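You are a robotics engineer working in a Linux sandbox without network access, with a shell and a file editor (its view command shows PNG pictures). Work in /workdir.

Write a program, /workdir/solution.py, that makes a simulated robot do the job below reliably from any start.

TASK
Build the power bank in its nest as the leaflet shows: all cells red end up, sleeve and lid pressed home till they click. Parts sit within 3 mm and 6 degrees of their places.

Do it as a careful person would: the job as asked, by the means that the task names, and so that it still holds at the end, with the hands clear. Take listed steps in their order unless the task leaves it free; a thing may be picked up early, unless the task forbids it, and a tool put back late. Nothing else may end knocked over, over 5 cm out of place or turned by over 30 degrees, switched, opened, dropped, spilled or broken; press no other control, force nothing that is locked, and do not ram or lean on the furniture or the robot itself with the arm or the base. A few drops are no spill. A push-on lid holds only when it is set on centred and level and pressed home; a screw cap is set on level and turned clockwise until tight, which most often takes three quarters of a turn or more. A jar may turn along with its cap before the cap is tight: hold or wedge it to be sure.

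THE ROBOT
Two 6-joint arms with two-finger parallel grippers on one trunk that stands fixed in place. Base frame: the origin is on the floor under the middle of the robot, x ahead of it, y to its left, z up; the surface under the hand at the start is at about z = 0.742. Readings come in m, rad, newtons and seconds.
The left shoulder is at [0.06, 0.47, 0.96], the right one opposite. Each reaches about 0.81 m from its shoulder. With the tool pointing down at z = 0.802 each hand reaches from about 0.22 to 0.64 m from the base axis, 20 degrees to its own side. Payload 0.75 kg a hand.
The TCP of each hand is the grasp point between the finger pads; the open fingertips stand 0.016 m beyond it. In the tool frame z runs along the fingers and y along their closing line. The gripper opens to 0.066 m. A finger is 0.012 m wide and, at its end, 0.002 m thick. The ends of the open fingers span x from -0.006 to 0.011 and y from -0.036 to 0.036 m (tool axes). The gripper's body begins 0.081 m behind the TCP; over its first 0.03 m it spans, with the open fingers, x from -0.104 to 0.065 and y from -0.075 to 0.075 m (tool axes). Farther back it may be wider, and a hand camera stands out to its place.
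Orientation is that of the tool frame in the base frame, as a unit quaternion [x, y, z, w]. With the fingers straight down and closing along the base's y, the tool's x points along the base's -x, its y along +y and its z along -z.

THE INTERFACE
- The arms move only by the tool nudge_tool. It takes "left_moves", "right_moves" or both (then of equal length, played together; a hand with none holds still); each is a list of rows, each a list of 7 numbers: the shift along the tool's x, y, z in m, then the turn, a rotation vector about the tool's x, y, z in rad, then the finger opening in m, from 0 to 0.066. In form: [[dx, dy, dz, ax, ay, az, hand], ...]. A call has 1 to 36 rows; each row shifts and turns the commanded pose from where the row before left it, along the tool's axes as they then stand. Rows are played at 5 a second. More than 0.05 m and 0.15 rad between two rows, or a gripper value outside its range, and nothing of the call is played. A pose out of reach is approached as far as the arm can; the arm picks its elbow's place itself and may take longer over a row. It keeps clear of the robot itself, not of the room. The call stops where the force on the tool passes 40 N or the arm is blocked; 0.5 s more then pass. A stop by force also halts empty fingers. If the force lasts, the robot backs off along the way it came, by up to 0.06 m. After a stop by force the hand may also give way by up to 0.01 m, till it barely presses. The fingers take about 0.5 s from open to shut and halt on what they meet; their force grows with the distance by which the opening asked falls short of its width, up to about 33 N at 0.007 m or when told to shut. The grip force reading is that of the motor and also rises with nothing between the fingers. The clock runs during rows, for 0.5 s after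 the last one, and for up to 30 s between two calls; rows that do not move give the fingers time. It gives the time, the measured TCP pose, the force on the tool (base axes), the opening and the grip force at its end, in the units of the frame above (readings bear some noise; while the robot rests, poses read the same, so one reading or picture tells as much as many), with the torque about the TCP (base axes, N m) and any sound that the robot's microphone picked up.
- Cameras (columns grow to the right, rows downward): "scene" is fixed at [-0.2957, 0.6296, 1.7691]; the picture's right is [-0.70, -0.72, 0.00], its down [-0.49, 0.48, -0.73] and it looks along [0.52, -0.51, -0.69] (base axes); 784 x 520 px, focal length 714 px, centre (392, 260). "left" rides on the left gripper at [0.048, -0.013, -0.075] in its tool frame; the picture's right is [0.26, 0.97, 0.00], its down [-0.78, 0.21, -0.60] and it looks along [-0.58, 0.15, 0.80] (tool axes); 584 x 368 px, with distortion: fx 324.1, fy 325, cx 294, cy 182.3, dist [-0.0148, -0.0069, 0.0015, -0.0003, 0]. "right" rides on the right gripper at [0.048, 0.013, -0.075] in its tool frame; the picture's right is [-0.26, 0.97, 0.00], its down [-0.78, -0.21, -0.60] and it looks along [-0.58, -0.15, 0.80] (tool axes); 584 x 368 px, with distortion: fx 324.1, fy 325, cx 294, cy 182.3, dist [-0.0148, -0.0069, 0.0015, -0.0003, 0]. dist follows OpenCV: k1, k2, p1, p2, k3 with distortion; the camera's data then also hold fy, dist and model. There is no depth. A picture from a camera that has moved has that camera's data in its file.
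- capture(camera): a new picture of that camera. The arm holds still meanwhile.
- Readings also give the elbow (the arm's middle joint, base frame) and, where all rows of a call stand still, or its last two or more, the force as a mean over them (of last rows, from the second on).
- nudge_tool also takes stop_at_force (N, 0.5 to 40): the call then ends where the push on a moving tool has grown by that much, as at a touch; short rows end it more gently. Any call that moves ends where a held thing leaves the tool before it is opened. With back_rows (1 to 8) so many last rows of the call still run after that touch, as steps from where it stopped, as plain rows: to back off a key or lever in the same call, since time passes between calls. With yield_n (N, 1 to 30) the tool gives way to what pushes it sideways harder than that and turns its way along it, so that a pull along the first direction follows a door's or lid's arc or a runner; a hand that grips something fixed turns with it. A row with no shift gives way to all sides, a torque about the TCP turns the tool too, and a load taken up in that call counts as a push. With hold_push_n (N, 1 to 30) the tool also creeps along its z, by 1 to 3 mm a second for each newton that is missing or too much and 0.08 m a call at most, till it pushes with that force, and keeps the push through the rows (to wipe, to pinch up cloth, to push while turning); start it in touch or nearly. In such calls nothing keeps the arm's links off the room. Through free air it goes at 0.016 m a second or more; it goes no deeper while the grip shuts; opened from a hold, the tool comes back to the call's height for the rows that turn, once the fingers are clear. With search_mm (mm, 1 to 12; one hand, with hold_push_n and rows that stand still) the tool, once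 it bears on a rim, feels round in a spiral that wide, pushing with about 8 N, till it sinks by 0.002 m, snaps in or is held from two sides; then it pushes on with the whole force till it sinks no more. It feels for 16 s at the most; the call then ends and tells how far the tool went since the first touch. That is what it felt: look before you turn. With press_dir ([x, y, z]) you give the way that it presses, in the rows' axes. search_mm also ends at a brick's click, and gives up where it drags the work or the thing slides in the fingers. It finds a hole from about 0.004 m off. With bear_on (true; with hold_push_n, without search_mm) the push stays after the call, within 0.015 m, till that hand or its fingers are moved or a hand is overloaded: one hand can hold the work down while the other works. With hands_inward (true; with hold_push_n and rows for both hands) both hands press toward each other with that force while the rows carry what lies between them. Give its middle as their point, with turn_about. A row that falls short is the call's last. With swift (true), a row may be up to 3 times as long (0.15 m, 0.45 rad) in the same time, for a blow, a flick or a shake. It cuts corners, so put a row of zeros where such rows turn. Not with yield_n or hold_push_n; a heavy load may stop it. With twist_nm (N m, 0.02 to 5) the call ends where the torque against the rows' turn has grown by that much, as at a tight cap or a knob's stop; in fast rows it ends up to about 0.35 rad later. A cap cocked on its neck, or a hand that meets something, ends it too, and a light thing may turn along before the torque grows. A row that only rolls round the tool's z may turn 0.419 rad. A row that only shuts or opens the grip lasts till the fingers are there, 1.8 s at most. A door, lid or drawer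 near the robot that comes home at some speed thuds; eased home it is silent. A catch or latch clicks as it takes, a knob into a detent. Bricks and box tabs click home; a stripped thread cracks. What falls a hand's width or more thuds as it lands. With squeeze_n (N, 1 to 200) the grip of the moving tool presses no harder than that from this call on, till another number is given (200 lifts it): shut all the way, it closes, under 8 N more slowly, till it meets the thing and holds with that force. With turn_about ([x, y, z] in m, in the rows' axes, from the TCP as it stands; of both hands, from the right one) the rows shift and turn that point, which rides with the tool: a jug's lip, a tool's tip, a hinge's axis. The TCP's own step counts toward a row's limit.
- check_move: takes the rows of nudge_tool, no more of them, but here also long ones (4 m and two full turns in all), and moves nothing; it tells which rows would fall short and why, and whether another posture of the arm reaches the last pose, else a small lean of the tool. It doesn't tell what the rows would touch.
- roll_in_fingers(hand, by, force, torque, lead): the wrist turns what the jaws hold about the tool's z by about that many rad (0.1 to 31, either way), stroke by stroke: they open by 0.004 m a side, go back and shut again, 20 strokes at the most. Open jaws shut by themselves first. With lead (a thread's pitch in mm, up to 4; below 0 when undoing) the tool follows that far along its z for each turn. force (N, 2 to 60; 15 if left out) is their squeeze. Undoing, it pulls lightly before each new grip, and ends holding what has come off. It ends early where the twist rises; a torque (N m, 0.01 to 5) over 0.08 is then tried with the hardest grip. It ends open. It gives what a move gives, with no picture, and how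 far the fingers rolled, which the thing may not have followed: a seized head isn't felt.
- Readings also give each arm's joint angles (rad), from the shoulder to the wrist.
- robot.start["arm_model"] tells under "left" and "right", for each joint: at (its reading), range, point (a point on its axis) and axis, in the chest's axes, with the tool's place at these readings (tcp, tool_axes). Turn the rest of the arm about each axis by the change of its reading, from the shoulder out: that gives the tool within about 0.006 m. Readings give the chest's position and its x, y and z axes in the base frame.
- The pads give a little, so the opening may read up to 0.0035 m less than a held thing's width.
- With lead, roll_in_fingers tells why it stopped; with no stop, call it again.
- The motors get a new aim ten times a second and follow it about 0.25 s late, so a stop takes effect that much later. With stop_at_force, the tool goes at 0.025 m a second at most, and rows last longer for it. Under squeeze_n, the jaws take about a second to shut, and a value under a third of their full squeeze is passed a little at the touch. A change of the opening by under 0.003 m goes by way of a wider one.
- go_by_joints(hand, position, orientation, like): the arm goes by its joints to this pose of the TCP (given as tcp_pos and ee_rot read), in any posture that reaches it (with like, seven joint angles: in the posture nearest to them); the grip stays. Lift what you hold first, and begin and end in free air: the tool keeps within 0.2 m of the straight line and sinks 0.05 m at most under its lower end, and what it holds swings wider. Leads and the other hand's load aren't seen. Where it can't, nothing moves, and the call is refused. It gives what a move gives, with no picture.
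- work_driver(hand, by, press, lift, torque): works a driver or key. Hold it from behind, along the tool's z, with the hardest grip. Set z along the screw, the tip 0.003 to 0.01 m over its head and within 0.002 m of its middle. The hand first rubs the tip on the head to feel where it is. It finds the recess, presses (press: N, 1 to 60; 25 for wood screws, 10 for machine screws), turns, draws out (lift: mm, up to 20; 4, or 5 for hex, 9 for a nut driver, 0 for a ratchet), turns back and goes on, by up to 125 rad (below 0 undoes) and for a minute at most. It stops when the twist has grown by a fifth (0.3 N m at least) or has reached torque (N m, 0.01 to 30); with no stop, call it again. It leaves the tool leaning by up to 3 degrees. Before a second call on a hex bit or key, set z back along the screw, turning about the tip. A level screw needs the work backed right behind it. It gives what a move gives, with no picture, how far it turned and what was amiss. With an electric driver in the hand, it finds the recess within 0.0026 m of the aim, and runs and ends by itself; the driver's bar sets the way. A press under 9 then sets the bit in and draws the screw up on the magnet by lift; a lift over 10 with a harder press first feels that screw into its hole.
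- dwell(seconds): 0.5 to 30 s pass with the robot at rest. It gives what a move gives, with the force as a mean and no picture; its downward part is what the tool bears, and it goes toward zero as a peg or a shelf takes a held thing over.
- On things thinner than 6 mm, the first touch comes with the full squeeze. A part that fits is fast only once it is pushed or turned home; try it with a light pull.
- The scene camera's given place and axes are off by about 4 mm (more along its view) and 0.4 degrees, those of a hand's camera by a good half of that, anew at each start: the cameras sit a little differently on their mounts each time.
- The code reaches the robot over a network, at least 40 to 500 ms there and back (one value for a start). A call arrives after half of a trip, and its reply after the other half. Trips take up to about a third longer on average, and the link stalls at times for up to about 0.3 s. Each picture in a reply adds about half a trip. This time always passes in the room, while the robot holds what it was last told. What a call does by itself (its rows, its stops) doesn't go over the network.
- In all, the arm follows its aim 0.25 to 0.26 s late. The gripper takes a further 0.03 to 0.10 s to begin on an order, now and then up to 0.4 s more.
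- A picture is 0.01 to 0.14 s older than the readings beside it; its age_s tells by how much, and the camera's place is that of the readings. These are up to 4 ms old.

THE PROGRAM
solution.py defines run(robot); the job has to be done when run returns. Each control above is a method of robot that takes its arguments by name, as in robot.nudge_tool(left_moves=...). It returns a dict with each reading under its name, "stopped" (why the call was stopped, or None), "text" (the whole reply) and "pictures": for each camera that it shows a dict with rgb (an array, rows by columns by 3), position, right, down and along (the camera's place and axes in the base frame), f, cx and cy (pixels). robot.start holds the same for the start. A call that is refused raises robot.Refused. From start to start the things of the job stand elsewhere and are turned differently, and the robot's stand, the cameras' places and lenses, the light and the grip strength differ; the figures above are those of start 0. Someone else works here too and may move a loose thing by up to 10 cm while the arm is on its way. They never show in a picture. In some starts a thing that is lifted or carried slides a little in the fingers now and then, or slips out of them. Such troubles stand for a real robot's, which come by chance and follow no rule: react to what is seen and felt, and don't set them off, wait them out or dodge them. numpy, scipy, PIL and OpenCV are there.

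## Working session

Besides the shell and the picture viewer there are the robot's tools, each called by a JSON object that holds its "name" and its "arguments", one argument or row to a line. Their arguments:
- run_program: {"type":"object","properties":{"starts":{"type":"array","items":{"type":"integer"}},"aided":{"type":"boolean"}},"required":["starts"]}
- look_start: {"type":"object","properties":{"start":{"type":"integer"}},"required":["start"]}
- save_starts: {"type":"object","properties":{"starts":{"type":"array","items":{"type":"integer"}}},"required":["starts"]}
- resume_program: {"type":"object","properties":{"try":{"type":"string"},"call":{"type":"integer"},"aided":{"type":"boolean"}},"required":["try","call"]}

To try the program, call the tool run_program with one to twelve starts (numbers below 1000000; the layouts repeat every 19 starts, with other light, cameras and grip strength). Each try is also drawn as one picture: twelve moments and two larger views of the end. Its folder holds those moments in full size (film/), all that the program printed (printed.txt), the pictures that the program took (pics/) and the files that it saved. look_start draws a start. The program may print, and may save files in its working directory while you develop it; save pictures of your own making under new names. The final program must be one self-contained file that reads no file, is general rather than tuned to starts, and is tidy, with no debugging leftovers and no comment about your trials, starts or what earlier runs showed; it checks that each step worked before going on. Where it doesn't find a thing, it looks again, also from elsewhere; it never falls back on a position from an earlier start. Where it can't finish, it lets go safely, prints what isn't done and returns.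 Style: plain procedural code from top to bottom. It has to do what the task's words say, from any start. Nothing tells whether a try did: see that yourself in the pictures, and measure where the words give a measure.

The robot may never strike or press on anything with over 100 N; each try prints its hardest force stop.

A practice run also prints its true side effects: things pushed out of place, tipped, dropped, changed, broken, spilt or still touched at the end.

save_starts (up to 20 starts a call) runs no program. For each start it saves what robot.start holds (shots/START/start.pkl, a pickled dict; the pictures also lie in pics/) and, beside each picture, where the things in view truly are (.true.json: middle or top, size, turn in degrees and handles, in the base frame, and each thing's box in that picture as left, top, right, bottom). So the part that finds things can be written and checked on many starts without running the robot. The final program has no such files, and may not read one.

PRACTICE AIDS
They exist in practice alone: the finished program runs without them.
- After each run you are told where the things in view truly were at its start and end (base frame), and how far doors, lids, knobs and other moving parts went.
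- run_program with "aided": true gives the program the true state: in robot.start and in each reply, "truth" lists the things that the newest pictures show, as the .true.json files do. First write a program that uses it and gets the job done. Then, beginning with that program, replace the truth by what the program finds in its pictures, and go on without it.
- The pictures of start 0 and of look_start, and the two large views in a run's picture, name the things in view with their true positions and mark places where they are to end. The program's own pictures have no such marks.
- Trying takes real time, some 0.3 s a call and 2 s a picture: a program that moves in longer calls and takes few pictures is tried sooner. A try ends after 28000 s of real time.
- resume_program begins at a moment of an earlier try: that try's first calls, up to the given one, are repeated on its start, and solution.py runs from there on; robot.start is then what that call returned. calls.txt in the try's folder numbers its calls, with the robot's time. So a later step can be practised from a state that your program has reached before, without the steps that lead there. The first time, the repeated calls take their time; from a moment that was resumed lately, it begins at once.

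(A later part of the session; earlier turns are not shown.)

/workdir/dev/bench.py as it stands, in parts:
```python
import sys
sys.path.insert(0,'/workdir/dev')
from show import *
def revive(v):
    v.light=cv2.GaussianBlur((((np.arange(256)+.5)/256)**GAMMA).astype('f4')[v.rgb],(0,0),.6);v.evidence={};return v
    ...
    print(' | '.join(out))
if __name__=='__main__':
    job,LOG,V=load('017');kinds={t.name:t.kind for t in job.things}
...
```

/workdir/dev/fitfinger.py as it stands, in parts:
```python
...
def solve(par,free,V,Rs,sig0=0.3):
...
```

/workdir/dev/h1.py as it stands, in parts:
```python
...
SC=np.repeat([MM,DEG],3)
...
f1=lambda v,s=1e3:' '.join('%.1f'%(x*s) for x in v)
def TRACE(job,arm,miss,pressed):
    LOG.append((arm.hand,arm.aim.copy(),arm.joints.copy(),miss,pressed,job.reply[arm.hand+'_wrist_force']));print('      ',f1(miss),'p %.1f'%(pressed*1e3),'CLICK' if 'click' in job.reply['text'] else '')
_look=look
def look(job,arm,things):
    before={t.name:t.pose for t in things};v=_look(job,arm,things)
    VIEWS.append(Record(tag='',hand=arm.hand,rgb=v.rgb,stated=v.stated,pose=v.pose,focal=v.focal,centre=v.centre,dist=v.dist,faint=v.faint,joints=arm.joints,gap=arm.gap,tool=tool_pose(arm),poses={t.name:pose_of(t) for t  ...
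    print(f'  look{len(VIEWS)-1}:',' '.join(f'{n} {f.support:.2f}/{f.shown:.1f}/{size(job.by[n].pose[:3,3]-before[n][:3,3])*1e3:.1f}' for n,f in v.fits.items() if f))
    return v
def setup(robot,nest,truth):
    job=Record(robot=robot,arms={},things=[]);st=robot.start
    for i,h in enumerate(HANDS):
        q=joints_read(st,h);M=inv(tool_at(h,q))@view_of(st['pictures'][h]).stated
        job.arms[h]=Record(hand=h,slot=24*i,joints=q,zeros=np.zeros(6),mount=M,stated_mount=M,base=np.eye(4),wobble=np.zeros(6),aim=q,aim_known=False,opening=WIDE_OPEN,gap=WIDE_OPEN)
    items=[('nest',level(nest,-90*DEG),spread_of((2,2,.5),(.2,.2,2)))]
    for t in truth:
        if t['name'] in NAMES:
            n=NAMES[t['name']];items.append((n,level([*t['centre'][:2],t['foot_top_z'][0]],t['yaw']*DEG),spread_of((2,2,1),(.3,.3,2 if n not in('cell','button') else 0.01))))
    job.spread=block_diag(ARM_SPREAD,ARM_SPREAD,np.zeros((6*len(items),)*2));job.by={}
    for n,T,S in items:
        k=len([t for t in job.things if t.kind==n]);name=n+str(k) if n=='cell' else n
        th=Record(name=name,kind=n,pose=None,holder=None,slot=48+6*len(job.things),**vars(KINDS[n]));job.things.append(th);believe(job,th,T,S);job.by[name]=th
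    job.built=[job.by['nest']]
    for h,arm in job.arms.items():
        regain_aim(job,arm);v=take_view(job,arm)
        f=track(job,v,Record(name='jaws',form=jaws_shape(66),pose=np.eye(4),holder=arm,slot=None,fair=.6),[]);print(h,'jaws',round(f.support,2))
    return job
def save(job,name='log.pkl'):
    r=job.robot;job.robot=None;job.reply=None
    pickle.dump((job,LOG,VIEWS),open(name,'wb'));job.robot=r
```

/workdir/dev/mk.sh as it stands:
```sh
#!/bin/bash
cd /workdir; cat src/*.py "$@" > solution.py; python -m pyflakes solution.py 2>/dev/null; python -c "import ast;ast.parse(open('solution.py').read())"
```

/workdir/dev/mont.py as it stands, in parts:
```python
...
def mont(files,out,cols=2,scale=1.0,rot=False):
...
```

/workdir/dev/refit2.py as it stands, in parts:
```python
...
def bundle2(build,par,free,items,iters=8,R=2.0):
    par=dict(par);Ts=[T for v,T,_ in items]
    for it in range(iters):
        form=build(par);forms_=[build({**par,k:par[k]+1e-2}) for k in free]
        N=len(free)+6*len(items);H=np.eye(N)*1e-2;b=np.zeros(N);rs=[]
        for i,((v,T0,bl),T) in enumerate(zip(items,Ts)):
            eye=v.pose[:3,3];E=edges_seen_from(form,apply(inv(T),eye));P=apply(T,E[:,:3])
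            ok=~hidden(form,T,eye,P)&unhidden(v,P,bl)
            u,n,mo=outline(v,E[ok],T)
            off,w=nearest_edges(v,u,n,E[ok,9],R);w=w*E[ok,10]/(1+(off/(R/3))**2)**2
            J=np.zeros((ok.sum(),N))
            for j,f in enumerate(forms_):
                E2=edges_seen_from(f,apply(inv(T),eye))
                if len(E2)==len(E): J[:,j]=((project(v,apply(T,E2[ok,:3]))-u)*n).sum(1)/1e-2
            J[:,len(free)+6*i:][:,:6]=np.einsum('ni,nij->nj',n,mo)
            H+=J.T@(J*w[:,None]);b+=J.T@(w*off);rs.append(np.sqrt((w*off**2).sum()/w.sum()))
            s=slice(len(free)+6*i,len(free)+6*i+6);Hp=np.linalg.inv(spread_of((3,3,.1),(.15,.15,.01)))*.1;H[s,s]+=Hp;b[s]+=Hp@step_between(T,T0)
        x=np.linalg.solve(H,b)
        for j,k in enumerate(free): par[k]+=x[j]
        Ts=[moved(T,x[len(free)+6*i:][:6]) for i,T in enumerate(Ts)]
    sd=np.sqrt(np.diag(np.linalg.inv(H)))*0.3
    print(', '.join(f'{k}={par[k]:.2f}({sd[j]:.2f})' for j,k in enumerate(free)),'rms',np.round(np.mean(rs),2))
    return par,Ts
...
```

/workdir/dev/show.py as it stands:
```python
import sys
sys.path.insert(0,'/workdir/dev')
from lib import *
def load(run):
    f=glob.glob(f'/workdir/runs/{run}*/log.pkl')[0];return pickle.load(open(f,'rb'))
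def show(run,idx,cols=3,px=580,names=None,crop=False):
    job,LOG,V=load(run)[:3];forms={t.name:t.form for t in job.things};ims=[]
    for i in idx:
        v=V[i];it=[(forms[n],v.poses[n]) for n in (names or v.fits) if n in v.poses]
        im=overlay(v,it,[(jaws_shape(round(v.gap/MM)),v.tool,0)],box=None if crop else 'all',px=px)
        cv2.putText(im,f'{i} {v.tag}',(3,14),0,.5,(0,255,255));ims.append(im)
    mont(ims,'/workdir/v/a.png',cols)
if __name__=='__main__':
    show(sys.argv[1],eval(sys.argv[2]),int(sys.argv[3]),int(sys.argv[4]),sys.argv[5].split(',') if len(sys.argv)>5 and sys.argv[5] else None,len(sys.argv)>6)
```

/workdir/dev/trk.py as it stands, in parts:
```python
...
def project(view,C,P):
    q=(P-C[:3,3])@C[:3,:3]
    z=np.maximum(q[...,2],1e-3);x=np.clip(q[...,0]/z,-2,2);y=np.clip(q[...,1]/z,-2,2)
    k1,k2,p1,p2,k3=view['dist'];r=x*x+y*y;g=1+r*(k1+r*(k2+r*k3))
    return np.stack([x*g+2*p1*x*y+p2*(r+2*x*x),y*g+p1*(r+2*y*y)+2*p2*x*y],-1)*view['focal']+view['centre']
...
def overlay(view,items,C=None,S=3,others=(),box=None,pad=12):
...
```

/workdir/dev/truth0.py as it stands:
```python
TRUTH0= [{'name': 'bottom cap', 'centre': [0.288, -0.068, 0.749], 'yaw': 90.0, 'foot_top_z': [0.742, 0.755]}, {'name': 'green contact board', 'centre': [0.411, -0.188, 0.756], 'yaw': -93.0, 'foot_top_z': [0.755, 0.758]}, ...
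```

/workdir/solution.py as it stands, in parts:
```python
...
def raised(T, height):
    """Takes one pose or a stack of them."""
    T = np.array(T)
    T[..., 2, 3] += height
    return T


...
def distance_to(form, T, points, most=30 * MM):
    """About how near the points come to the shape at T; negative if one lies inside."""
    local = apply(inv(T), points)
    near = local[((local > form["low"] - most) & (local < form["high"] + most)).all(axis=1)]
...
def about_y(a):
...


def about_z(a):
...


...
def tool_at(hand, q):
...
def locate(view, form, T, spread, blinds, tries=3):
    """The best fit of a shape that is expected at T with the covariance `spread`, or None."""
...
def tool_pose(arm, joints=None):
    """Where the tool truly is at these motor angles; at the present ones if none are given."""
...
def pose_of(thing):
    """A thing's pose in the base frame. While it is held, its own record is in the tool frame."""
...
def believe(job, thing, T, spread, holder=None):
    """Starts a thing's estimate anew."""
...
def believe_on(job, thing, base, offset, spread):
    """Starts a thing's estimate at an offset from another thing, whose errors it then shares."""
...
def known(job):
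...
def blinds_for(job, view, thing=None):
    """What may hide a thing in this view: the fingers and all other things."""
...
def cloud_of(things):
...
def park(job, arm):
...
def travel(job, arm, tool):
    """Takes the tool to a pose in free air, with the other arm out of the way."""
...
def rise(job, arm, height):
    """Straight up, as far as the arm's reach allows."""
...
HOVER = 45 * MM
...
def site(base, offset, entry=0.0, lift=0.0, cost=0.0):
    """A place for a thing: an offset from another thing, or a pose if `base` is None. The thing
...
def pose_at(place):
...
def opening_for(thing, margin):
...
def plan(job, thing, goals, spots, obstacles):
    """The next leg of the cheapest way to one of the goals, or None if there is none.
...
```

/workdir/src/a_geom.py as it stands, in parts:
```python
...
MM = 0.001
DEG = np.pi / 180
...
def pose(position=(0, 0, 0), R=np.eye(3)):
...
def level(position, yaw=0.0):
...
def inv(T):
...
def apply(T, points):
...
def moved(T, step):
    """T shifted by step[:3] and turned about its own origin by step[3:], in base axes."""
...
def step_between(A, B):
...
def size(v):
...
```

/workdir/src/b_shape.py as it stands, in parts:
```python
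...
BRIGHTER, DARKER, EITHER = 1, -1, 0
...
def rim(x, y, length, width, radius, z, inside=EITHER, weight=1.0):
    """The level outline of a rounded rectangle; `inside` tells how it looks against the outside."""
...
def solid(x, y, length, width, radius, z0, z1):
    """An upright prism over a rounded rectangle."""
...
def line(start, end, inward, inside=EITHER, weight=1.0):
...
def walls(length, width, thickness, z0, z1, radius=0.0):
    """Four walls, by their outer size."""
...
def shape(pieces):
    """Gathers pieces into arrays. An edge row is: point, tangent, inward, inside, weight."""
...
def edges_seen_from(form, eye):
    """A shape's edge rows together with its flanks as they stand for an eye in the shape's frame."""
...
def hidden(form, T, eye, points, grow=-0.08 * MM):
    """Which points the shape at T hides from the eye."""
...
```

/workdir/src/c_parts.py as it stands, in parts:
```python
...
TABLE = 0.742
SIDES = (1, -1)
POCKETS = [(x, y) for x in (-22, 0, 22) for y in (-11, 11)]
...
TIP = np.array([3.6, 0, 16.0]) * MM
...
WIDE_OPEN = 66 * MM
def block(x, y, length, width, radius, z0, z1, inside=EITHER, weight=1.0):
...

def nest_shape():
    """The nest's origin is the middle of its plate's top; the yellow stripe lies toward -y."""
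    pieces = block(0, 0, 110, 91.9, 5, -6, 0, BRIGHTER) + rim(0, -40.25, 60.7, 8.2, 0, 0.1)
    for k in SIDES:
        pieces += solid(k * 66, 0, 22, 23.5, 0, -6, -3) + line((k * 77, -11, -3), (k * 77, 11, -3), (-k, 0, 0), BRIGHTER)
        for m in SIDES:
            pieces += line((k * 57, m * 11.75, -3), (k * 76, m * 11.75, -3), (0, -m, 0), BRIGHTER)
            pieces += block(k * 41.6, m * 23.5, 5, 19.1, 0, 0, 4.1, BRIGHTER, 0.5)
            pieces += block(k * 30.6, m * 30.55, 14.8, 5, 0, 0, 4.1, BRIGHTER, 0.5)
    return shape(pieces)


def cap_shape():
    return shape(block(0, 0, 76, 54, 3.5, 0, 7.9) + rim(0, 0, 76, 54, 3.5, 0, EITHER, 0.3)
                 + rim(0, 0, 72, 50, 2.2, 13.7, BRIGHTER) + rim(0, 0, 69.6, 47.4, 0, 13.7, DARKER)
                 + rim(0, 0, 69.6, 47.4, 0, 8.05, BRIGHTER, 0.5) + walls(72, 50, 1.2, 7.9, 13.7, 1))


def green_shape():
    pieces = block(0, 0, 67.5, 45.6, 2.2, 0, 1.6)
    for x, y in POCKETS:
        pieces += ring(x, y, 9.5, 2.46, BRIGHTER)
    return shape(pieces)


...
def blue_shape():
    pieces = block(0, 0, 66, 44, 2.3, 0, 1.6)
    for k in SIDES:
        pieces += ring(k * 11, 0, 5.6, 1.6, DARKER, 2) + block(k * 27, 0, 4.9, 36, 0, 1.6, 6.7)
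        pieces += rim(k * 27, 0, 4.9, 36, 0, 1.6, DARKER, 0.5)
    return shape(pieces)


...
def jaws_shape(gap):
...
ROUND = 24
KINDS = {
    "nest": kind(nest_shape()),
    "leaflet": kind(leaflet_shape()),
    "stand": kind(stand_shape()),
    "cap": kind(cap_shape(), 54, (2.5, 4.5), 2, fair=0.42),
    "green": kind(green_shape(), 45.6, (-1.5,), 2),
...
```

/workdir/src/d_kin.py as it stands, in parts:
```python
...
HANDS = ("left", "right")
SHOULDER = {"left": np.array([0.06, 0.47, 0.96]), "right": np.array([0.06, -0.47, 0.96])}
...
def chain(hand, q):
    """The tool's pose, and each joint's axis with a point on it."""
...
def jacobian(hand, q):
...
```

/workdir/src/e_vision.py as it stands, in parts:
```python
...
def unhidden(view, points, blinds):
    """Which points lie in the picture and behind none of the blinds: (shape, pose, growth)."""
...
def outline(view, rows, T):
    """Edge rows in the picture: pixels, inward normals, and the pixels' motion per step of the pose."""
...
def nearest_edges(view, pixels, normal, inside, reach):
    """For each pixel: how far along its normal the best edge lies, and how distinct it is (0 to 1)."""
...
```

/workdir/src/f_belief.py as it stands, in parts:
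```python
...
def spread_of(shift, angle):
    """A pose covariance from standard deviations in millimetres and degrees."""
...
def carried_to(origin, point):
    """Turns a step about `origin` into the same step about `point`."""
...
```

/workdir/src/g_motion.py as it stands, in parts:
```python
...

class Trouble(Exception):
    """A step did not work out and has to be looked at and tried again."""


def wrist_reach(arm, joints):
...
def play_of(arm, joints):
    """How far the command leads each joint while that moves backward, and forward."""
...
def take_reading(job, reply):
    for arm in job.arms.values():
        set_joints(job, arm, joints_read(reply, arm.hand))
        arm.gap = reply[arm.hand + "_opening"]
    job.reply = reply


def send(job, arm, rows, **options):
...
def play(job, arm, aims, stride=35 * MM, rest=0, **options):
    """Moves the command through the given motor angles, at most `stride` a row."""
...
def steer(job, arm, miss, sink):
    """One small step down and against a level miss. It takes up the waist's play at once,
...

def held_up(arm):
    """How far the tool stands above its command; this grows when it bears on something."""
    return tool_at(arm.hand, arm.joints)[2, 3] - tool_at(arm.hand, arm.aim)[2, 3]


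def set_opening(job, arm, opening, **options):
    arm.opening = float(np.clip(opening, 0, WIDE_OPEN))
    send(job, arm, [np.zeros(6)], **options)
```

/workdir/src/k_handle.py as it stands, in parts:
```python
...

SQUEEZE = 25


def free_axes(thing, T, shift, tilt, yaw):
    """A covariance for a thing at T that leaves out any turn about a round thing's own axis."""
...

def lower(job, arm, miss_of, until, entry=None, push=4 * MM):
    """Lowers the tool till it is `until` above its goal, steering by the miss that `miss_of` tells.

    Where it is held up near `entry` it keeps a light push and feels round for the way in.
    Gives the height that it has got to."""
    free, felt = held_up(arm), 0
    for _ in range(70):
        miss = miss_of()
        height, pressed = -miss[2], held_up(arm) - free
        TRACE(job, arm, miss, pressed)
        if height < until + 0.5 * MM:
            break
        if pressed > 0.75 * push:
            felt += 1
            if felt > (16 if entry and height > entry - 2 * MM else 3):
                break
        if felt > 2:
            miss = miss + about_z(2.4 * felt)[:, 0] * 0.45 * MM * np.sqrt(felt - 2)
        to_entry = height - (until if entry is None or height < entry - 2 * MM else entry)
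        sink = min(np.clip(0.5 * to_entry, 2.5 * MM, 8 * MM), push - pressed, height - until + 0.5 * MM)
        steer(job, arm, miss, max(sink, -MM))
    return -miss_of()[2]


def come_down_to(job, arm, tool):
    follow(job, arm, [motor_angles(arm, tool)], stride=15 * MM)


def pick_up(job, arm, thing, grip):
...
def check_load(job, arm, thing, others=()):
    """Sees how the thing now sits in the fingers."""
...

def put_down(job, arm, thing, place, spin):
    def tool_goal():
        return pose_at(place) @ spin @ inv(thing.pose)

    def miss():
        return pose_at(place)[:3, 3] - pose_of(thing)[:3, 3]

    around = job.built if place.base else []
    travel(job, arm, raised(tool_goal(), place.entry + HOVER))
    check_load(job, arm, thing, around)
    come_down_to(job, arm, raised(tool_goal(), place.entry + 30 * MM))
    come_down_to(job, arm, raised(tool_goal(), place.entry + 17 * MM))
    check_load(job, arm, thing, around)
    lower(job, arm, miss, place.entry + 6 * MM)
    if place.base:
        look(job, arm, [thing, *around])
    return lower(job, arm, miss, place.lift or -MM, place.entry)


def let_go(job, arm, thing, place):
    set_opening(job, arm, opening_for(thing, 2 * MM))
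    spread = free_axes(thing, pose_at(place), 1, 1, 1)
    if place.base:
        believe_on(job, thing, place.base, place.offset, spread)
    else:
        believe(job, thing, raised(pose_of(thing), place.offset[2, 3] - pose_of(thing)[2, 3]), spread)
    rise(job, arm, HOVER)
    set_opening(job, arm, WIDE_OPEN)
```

View /workdir/v/a.png

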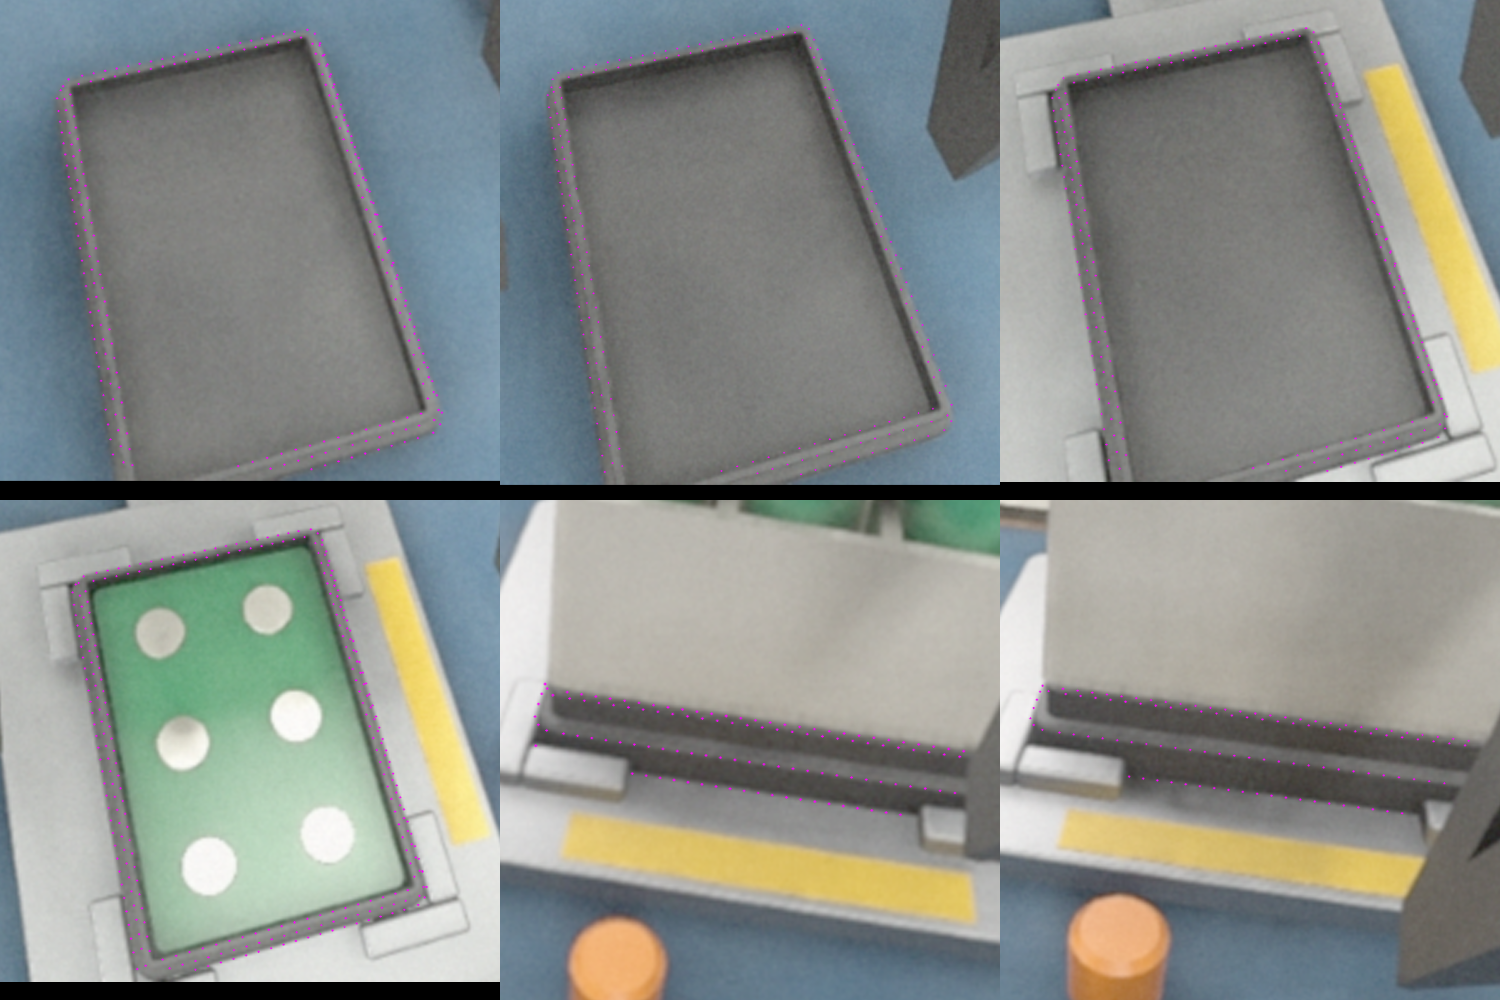

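```bash
cd /workdir; python - <<'E'
s=open('src/c_parts.py').read()
old=s[s.index("def cap_shape"):s.index("def green_shape")]
s=s.replace(old,'''def cap_shape():
    return shape(block(0, 0, 76, 54, 3.5, 0, 7) + rim(0, 0, 76, 54, 3.5, 0, EITHER, 0.5)
                 + rim(0, 0, 72.3, 50.2, 2.2, 13) + rim(0, 0, 69.4, 47.5, 0, 13, DARKER)
                 + rim(0, 0, 69.4, 47.5, 0, 7, BRIGHTER, 0.5) + walls(72.3, 50.2, 1.4, 7, 13, 1))


''')
open('src/c_parts.py','w').write(s)
E
cat > dev/joint.py <<'E'
import sys
sys.path.insert(0,'/workdir/dev')
from show import *
from bench import revive
def nestb(p):
    pieces = block(0,0,p['L'],p['W'],p['r'],-6,p['ze'],BRIGHTER)+rim(0,p['sy'],p['sl'],p['sw'],0,p['sz'])
    for k in SIDES:
        pieces += solid(k*66,0,22,23.5,0,-6,-3)+line((k*p['tx'],-11,p['tz']),(k*p['tx'],11,p['tz']),(-k,0,0),BRIGHTER)
        for m in SIDES:
            pieces += line((k*57,m*p['ty'],p['tz']),(k*76,m*p['ty'],p['tz']),(0,-m,0),BRIGHTER)
            pieces += block(k*p['ax'],m*p['ay'],p['t'],p['al'],0,0,p['h'],BRIGHTER,.5)+block(k*p['bx'],m*p['by'],p['bl'],p['t'],0,0,p['h'],BRIGHTER,.5)
    return shape(pieces)
NP=dict(L=110,W=91.9,r=5,ze=0,sy=-40.25,sl=60.7,sw=8.2,sz=.1,tx=77,ty=11.75,tz=-3,ax=41.6,ay=23.5,t=5,al=19.1,h=4.1,bx=30.6,by=30.55,bl=14.8)
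def joint(V,kinds,builds,par,free,use,rel,prior,iters=6,R=2.,cam=(.6,.25)):
    """builds: kind->fn(par); use: list of (view idx,[names]); rel: name->pose rel nest"""
    par=dict(par);rel=dict(rel);names=[n for n in rel if n!='nest'];N0={i:V[i].poses['nest'] for i,_ in use};N=dict(N0);rel0=dict(rel)
    nf=len(free);tot=nf+6*len(names)+6*len(use)
    for it in range(iters):
        F={k:b(par) for k,b in builds.items()};dF={k:[b({**par,f:par[f]+1e-2}) for f in free] for k,b in builds.items()}
        form=lambda n:F.get(kinds[n.split('#')[0]]) or KINDS[kinds[n.split('#')[0]]].form
        H=np.eye(tot)*1e-2;b=np.zeros(tot);rs={}
        for j,n in enumerate(names):
            s=slice(nf+6*j,nf+6*j+6);Hp=np.linalg.inv(prior[n])*.1;H[s,s]+=Hp;b[s]+=Hp@step_between(rel[n],rel0[n])
        for a,(i,ns) in enumerate(use):
            v=V[i];s=slice(nf+6*len(names)+6*a,nf+6*len(names)+6*a+6);Hp=np.linalg.inv(spread_of(*cam))*.1;H[s,s]+=Hp
            b[s]+=Hp@step_between(N[i],N0[i])
            P={m:Q for m,Q in v.poses.items()};P.update({n.split('#')[0]:N[i]@rel[n] for n in ns})
            for n in ns:
                T=N[i]@rel[n];f=form(n);bl=[(jaws_shape(round(v.gap/MM)),v.tool,MM)]+[(form(m),Q,(.3 if m not in v.held else 1)*MM) for m,Q in P.items() if m!=n.split('#')[0]]
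                eye=v.pose[:3,3];E=edges_seen_from(f,apply(inv(T),eye));X=apply(T,E[:,:3]);ok=~hidden(f,T,eye,X)&unhidden(v,X,bl)
                if ok.sum()<10: continue
                u,nr,mo=outline(v,E[ok],T);off,w=nearest_edges(v,u,nr,E[ok,9],R);w=w*E[ok,10]/(1+(off/(R/3))**2)**2
                J=np.zeros((ok.sum(),tot));Jp=np.einsum('ni,nij->nj',nr,mo)
                for j,f2 in enumerate(dF.get(kinds[n.split('#')[0]],[])):
                    E2=edges_seen_from(f2,apply(inv(T),eye))
                    if len(E2)==len(E): J[:,j]=((project(v,apply(T,E2[ok,:3]))-u)*nr).sum(1)/1e-2
                J[:,s]=Jp@carried_to(N[i][:3,3],T[:3,3])
                if n!='nest': j=names.index(n);J[:,nf+6*j:nf+6*j+6]=Jp@np.kron(np.eye(2),N[i][:3,:3])
                H+=J.T@(J*w[:,None]);b+=J.T@(w*off);rs.setdefault(n,[]).append(np.sqrt((w*off**2).sum()/max(w.sum(),1e-9)))
        x=np.linalg.solve(H,b)
        for j,k in enumerate(free): par[k]+=x[j]
        for j,n in enumerate(names): rel[n]=moved(rel[n],x[nf+6*j:][:6])
        for a,(i,_) in enumerate(use): N[i]=moved(N[i],x[nf+6*len(names)+6*a:][:6])
    sd=np.sqrt(np.diag(np.linalg.inv(H)))*.3
    print(', '.join(f'{k}={par[k]:.2f}({sd[j]:.2f})' for j,k in enumerate(free)))
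    for n in rel: print(n,step_between(np.eye(4),rel[n])/SC,'rms %.2f'%np.mean(rs.get(n,[0])))
    print('nest z shift',np.mean([step_between(N0[i],N[i])/SC for i in N],axis=0),np.std([step_between(N0[i],N[i])/SC for i in N],axis=0))
    return par,rel,N
if __name__=='__main__':
    job,LOG,V=load('017');kinds={t.name:t.kind for t in job.things}
    at=lambda x,y,z,a=0:level(np.array([x,y,z])*MM,a*DEG)
    r=lambda i,n:inv(V[i].poses['nest'])@V[i].poses[n]
    rel=dict(nest=np.eye(4),cap=at(0,0,.5),green=at(0,0,8.5),cage=r(33,'cage'),red=r(88,'red'),blue=r(75,'blue'))
    prior=dict(cap=spread_of((.5,.5,2),(.1,.1,.5)),green=spread_of((1,1,2),(.1,.1,1)),cage=spread_of(2,2),red=spread_of(2,1),blue=spread_of(2,1))
    use=[(i,['nest']) for i in (0,1,2,3,4,5)]+[(i,['nest','cap']) for i in (12,)]+[(i,['nest','cap','green']) for i in (19,23,24,25)]+[(i,['nest','green','cage']) for i in (26,30,32,33,37,40,44,47,51,54,58,61)]+[(75,['nest','blue'])]+[(i,['nest','red','cap']) for i in (82,83,84,85,86,87,88,89,93,94,95)]
    for i,_ in use: revive(V[i])
    par,rel,N=joint(V,kinds,dict(nest=nestb),NP,[k for k in NP if k not in('sz','r')],use,rel,prior,iters=7)
    ims=[overlay(V[i],[(nestb(par),N[i])],[(jaws_shape(round(V[i].gap/MM)),V[i].tool,0)]+[(KINDS[kinds[m]].form,Q,0) for m,Q in V[i].poses.items() if m!='nest'],S=4,px=740,gamma=1.4) for i in (4,12,83,85)]
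    mont(ims,'/workdir/v/a.png',2)
E
time python dev/joint.py
```

```text
L=110.07(0.04), W=92.06(0.03), ze=-0.78(0.03), sy=-40.34(0.02), sl=60.61(0.06), sw=8.29(0.02), tx=77.09(0.04), ty=11.76(0.01), tz=-3.62(0.06), ax=41.78(0.02), ay=23.64(0.03), t=4.75(0.02), al=18.78(0.07), h=3.27(0.04), bx=30.71(0.03), by=30.57(0.02), bl=14.69(0.05)
nest [0. 0. 0. 0. 0. 0.] rms 0.18
cap [-0.26 -0.25  0.36  0.08 -0.16 -0.05] rms 0.38
green [-0.51 -0.18  8.14  0.06 -0.11  0.1 ] rms 0.23
cage [-3.12  0.29 12.52 -0.29  3.37 -0.02] rms 0.21
red [-0.28 -1.19 83.66  0.02  0.09 -0.  ] rms 0.22
blue [ 0.29  0.36 77.5   0.13  0.66 -0.07] rms 0.27
nest z shift [ 0.06 -0.14  0.44  0.04  0.03 -0.04] [0.16 0.29 0.27 0.19 0.21 0.09]
real	0m3.386s
user	0m5.887s
sys	0m0.162s
```

View /workdir/v/a.png

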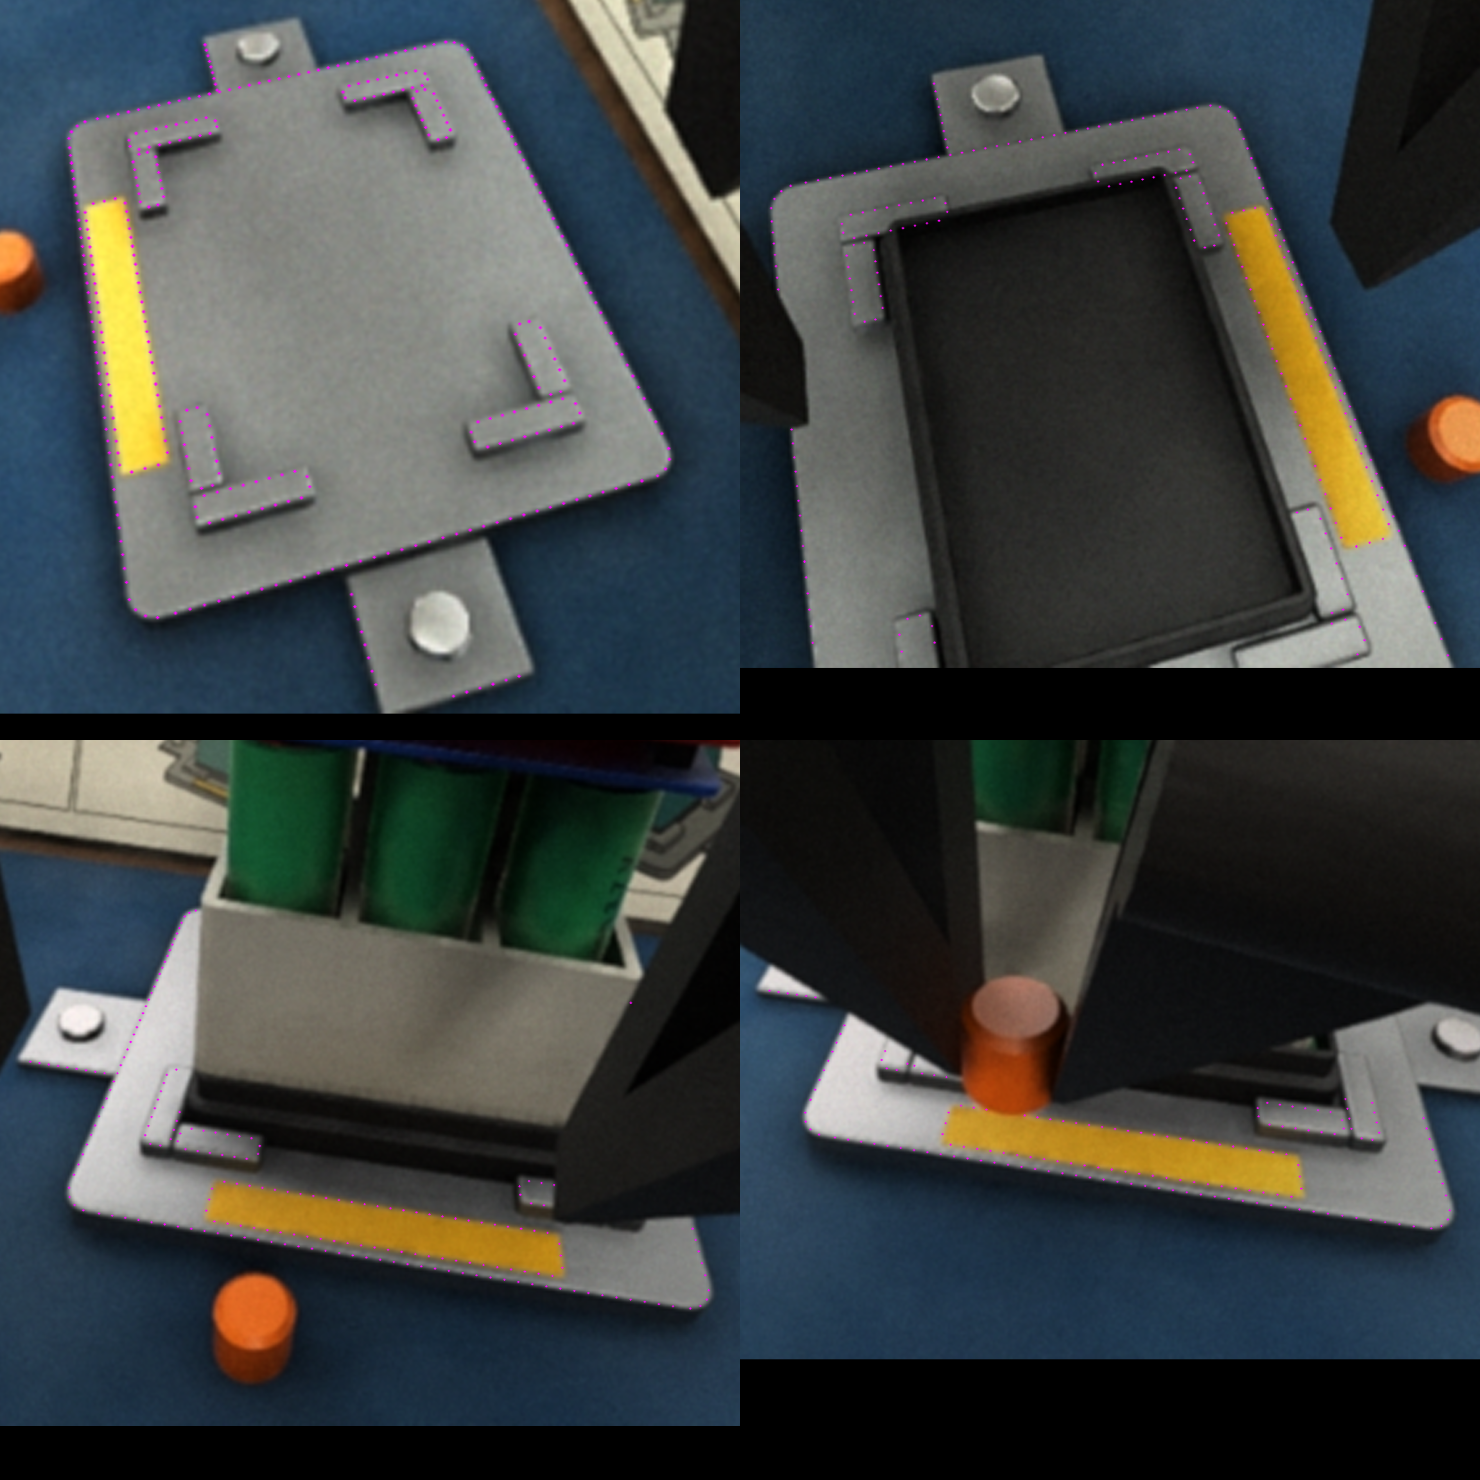

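```bash
cd /workdir; python - <<'E'
s=open('src/c_parts.py').read()
old=s[s.index("def nest_shape"):s.index("def cap_shape")]
s=s.replace(old,'''def nest_shape():
    """The nest's origin is the middle of its plate's top; the yellow stripe lies toward -y."""
    pieces = block(0, 0, 110, 92, 5, -6.5, -0.9, BRIGHTER) + rim(0, -40.35, 60.6, 8.3, 0, 0)
    for k in SIDES:
        pieces += solid(k * 66, 0, 22, 23.5, 0, -6.5, -3.7) + solid(k * 68, 0, 9, 9, 4.5, -3.7, -1)
        pieces += line((k * 77, -11, -3.7), (k * 77, 11, -3.7), (-k, 0, 0), BRIGHTER)
        for m in SIDES:
            pieces += line((k * 57, m * 11.75, -3.7), (k * 76, m * 11.75, -3.7), (0, -m, 0), BRIGHTER)
            pieces += block(k * 41.8, m * 23.65, 4.75, 18.8, 0, 0, 3.2, BRIGHTER, 0.5)
            pieces += block(k * 30.7, m * 30.55, 14.7, 4.75, 0, 0, 3.2, BRIGHTER, 0.5)
    return shape(pieces)


''')
open('src/c_parts.py','w').write(s)
E
cat > dev/an10.py <<'E'
import sys
sys.path.insert(0,'/workdir/dev')
from show import *
job,LOG,V=load('017')
for h in HANDS:
    A=[];b=[]
    for l in LOG:
        if l[0]!=h: continue
        T,J=jacobian(h,l[2]);G=np.linalg.inv(J.T)[:3];e=l[1]-l[2]
        r=size((chain(h,l[2])[2][3]-SHOULDER[h])[:2]);re=size((chain(h,l[2])[2][3]-chain(h,l[2])[2][2])[:2])
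        A.append(np.c_[-G*e,G[:,1]*r,G[:,2]*re,G[:,1],G[:,2],G[:,4]]);b.append(l[5])
    A=np.vstack(A);b=np.hstack(b);x=np.linalg.lstsq(A,b,rcond=None)[0];print(h,x,np.std(b),np.std(b-A@x))
E
python dev/an10.py
```

```text
left [  43.24  -29.24  139.43  162.94 -138.35   -0.86   -5.15   -7.67    0.74    0.93    0.55] 4.748250451791815 2.1789411823337326
right [  35.14   30.04  167.05  -93.99 -107.28   12.35   -6.75   -4.35    1.38    0.26    0.96] 4.902327567783903 2.0487061450737563
```

```bash
cd /workdir; python - <<'E'
s=open('src/g_motion.py').read()
old=s[s.index("def held_up"):s.index("def set_opening")]
s=s.replace(old,'''def bearing(arm):
    """How far the tool stands above where it would hang in free air: about 0.6 N a millimetre."""
    above = tool_at(arm.hand, arm.joints)[2, 3] - tool_at(arm.hand, arm.aim)[2, 3]
    return above - 3.5 * MM + 0.013 * wrist_reach(arm, arm.joints)


def push_down(job, arm, force):
    """Sets the command for a plumb push at the fingertips; with no force the arm just stands slack."""
    tool, J = jacobian(arm.hand, arm.joints)
    torques = (carried_to(tool[:3, 3], apply(tool, TIP)) @ J)[2] * -force
    backward, forward = play_of(arm, arm.joints)
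    lead = (backward + forward) / 2 + (forward - backward) / 2 * np.tanh(torques / 0.5) + torques / STIFFNESS
    play(job, arm, [arm.joints + lead], stride=5 * MM)


''')
s=s.replace('''class Trouble(Exception):''','''STIFFNESS = np.array([43, 265, 227, 78, 37, 10.4])


class Trouble(Exception):''')
s=s.replace('''    job.reply = reply
''','''    job.reply = reply
    job.clicks += "click" in reply["text"]
''')
open('src/g_motion.py','w').write(s)

s=open('src/k_handle.py').read()
old=s[s.index("def lower("):s.index("def come_down_to")]
s=s.replace(old,'''def lower(job, arm, miss_of, until, entry=None):
    """Lowers the tool till it is `until` above its goal or is held up, steering by the miss that
    `miss_of` tells, in short steps near the height `entry`. Gives the height that it has got to."""
    height, stuck = np.inf, 0
    for _ in range(60):
        miss, pressed = miss_of(), bearing(arm)
        stuck = stuck + 1 if pressed > 0.6 * LIGHT_PUSH and height + miss[2] < 0.4 * MM else 0
        height = -miss[2]
        TRACE(job, arm, miss, pressed)
        if height < until + 0.5 * MM or stuck > 2:
            break
        to_entry = height - (until if entry is None or height < entry - 2 * MM else entry)
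        sink = min(np.clip(0.5 * to_entry, 2.5 * MM, 8 * MM), LIGHT_PUSH - pressed, height - until + 0.5 * MM)
        steer(job, arm, miss, max(sink, -MM))
    return -miss_of()[2]


''')
s=s.replace("SQUEEZE = 25\n","SQUEEZE = 32\nLIGHT_PUSH = 4 * MM\nFEEL_ROUND = np.array([(0, 0, 0), (0, 0, 0), (1, 0, 0), (-1, 0, 0), (0, 1, 0), (0, -1, 0)]) * 1.2 * MM\n")
old=s[s.index("def put_down("):]
s=s.replace(old,'''def put_down(job, arm, thing, place, spin):
    """Lowers the held thing into a place. Where it meets the rim, it is lifted and tried a little aside."""
    def tool_goal():
        return pose_at(place) @ spin @ inv(thing.pose)

    def miss():
        return pose_at(place)[:3, 3] + aside - pose_of(thing)[:3, 3]

    around = landmarks(job, place)
    travel(job, arm, raised(tool_goal(), place.entry + HOVER))
    check_load(job, arm, thing, around)
    come_down_to(job, arm, raised(tool_goal(), place.entry + 30 * MM))
    for aside in FEEL_ROUND:
        come_down_to(job, arm, raised(tool_goal(), place.entry + 17 * MM))
        check_load(job, arm, thing, around)
        lower(job, arm, miss, place.entry + 6 * MM)
        if place.base:
            look(job, arm, [thing, *around])
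        height = lower(job, arm, miss, place.lift or -MM, place.entry)
        if height < place.lift + 2 * MM or height < place.entry - 4 * MM:
            return height
        rise(job, arm, 28 * MM)
    raise Trouble(f"the {thing.kind} does not go into its place")


def landmarks(job, place):
    return [job.nest] + [place.base] * (place.base is not job.nest) if place.base else []


def press_home(job, arm):
    """Pushes harder and harder till it clicks; tells whether it did."""
    before = job.clicks
    for force in range(5, 36, 5):
        push_down(job, arm, force)
        TRACE2(job, arm, force)
        if job.clicks > before:
            break
    push_down(job, arm, 0)
    return job.clicks > before


def let_go(job, arm, thing, place):
    """Opens as wide as there is room, with the arm slack so that it does not spring aside."""
    push_down(job, arm, 0)
    tool, cloud = tool_pose(arm), cloud_of(known(job))
    openings = [opening_for(thing, margin * MM) for margin in (8, 6, 4, 3, 2)]
    rooms = [distance_to(jaws_shape(round(opening / MM)), tool, cloud, 2 * MM) for opening in openings]
    set_opening(job, arm, openings[np.argmax(np.array(rooms) >= min(1.5 * MM, rooms[-1]))])
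    spread = free_axes(thing, pose_at(place), (0.6, 0.6, 0.3), 0.3, 0.8)
    if place.base:
        believe_on(job, thing, place.base, place.offset, spread)
    else:
        believe(job, thing, raised(pose_of(thing), place.offset[2, 3] - pose_of(thing)[2, 3]), spread)
    rise(job, arm, HOVER)
    set_opening(job, arm, WIDE_OPEN)
''')
open('src/k_handle.py','w').write(s)

s=open('dev/h1.py').read()
s=s.replace("job=Record(robot=robot,arms={},things=[])","job=Record(robot=robot,arms={},things=[],clicks=0)").replace("job.built=[job.by['nest']]","job.nest=job.by['nest'];job.built=[job.nest]")
s=s.replace("def save(job,name='log.pkl'):","""def TRACE2(job,arm,force):
    print('      push',force,f1(apply(tool_pose(arm),TIP)),job.reply[arm.hand+'_wrist_force'],'CLICK' if 'click' in job.reply['text'] else '')
class Counted:
    def __init__(s,r,n=0): s.r=r;s.n=n;s.start=r.start;s.Refused=r.Refused
    def __getattr__(s,k):
        f=getattr(s.r,k)
        def g(**kw):
            s.n+=1;return f(**kw)
        return g
def checkpoint(job,tag):
    r=job.robot;job.robot=None;rep=job.reply;job.reply={k:v for k,v in rep.items() if k!='pictures'}
    keep=[(t.form,t.cloud) for t in job.things]
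    for t in job.things: t.form=t.cloud=None
    pickle.dump(job,open(f'ck_{r.n:04d}_{tag}.pkl','wb'))
    for t,k in zip(job.things,keep): t.form,t.cloud=k
    job.robot=r;job.reply=rep
def restore(robot):
    import base64,zlib
    job=pickle.loads(zlib.decompress(base64.b85decode(STATE)));job.robot=Counted(robot,STATE_N)
    for t in job.things: vars(t).update(vars(KINDS[t.kind]))
    return job
STATE=None
def save(job,name='log.pkl'):""")
s=s.replace("_look=look\n","_look=look\nLASTVIEW=[]\n")
open('dev/h1.py','w').write(s)
E
cat > dev/ck.py <<'E'
import sys,glob,base64,zlib,os
f=sorted(glob.glob(f'/workdir/runs/{sys.argv[1]}*/ck_*{sys.argv[2]}*.pkl'))[-1];n=int(os.path.basename(f)[3:7])
open('/workdir/dev/state.py','w').write(f'STATE={base64.b85encode(zlib.compress(open(f,"rb").read()))!r}\nSTATE_N={n}\n');print(f,n)
E
cat > dev/e7.py <<'E'
def goals_for(job,th):
    B=job.by;at=lambda x,y,z:pose(np.array([x,y,z])*MM)
    if th.kind=='cell': return [site(B['cage'],at(x,y,.9),35*MM,l*MM,l/8) for x,y in POCKETS if (x,y) not in job.full for l in (10,14,18,22,26)]
    b,p,e,ls={'cap':('nest',(0,0,.2),3.5,[0]),'green':('cap',(0,0,7.8),5.2,[6.5,8,9.5,11,13]),'cage':('cap',(0,0,9.4),3.6,[0]),'blue':('cage',(0,0,67.4),13,[0]),'red':('cage',(0,0,74.1),5.4,[0]),
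      'button':('red',(0,-11.5,3.65),3.7,[0]),'sleeve':('cap',(0,0,7),85,[0]),'lid':('sleeve',(0,0,75.4),14,[0])}[th.kind]
    return [site(B[b],at(*p),e*MM,l*MM,l/8) for l in ls]
def spots_for(job,th):
    cl=cloud_of(t for t in known(job) if t is not th);out=[]
    for x in np.arange(.3,.42,.03):
        for y in np.arange(-.3,.31,.03):
            d=np.hypot(*(cl[:,:2]-(x,y)).T).min()
            if d>(.04 if th.folds==ROUND else .06): out+=[site(None,level((x,y,TABLE),a)) for a in ([0] if th.folds==ROUND else np.arange(0,2*np.pi/th.folds,np.pi/4))]
    return out[::len(out)//60+1]
def bring(job,th):
    while 1:
        checkpoint(job,th.name)
        t0=time.time();leg=plan(job,th,goals_for(job,th),spots_for(job,th),known(job));arm=leg.arm
        print('==',th.name,arm.hand,'cost %.1f'%leg.cost,'tilt %.0f'%(np.arccos(-leg.tool[2,2])/DEG),'camup',leg.tool[2,0]>0,'tip',f1(apply(leg.grip,TIP)),'lift',leg.place.lift,'final',leg.final,'t %.1f'%(time.time()-t0))
        pick_up(job,arm,th,leg.grip);print('  held',f1(step_between(inv(leg.grip),th.pose)/SC,1),'gap',arm.gap)
        leg=plan(job,th,goals_for(job,th),spots_for(job,th),known(job)) or leg
        h=put_down(job,arm,th,leg.place,leg.spin);print('  at',f1(step_between(pose_at(leg.place)@leg.spin,pose_of(th))/SC,1),'lift',leg.place.lift)
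        if th.kind=='button': look(job,arm,[th,leg.place.base])
        if th.kind in('sleeve','lid') and leg.final:
            checkpoint(job,'press'+th.name);look(job,arm,[th,*job.built]);print('  click',press_home(job,arm));look(job,arm,[th,*job.built])
        let_go(job,arm,th,leg.place)
        v=look(job,arm,[*landmarks(job,leg.place),th]);print('  placed',f1(step_between(pose_at(leg.place),th.pose)/SC,1))
        f=locate(v,th.form,th.pose,free_axes(th,th.pose,2.5,3,2),blinds_for(job,v,th))
        if f: print('  loose %.2f'%f.support,f1(step_between(pose_at(leg.place),f.pose)/SC,1))
        if leg.final:
            job.built.append(th)
            if th.kind=='cell': job.full.append(tuple(np.round(leg.place.offset[:2,3]/MM).astype(int)))
            return
def run(robot):
    if STATE: job=restore(robot)
    else: job=setup(Counted(robot),(0.40,0,0.7484),TRUTH0);job.full=[]
    B=job.by
    try:
        for hand,sg in (('left',-1),('right',1)) if not STATE else ():
          for P,az,t in (((0.36,-0.06*sg,0.89),50,0),((0.39,-0.07*sg,0.87),90,10),((0.36,-0.25*sg,0.92),20,0)):
            travel(job,job.arms[hand],pose(P,about_z(az*sg*DEG)@about_y((180-t)*DEG)));look(job,job.arms[hand],[B[n] for n in ('nest','green','blue','red','cage','lid')])
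        for n in ('cap','green','cage','cell0','cell1','cell2','cell3','cell4','cell5','blue','red','button','sleeve','lid'):
            if not any(t is B[n] for t in job.built): bring(job,B[n])
        for arm in job.arms.values(): park(job,arm)
    finally: save(job)
E
sed -i 's/pieces = block(0, 0, 66, 44, 2.3, 0, 1.6)$/pieces = block(0, 0, 66, 44, 2.3, 0, 1.6)/' src/c_parts.py
python - <<'E'
s=open('/workdir/dev/h1.py').read()
s=s.replace("t['foot_top_z'][0]],","t['foot_top_z'][0]+(.0013 if n=='blue' else 0)],")
open('/workdir/dev/h1.py','w').write(s)
E
dev/mk.sh dev/h1.py dev/truth0.py dev/e7.py; grep -n "held_up" solution.py; head -c 600 runs/017_start0/calls.txt
```

```text
1 1.0 s go_by_joints
2 1.5 s capture
3 3.0 s go_by_joints
4 3.6 s capture
5 7.4 s nudge_tool
6 10.5 s nudge_tool
7 11.0 s capture
8 14.3 s nudge_tool
9 14.9 s capture
10 19.1 s nudge_tool
11 19.6 s capture
12 23.6 s nudge_tool
13 29.0 s nudge_tool
14 29.5 s capture
15 33.0 s nudge_tool
16 33.5 s capture
17 37.6 s nudge_tool
18 38.1 s capture
19 43.2 s nudge_tool
20 43.8 s capture
21 45.5 s nudge_tool
22 46.7 s nudge_tool
23 47.2 s capture
24 49.2 s nudge_tool
25 50.4 s nudge_tool
26 51.7 s nudge_tool
27 53.0 s nudge_tool
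28 54.2 s nudge_tool
29 55.8 s nudge_tool
30 58.4 s nudge_tool
31 59.0 s 
```

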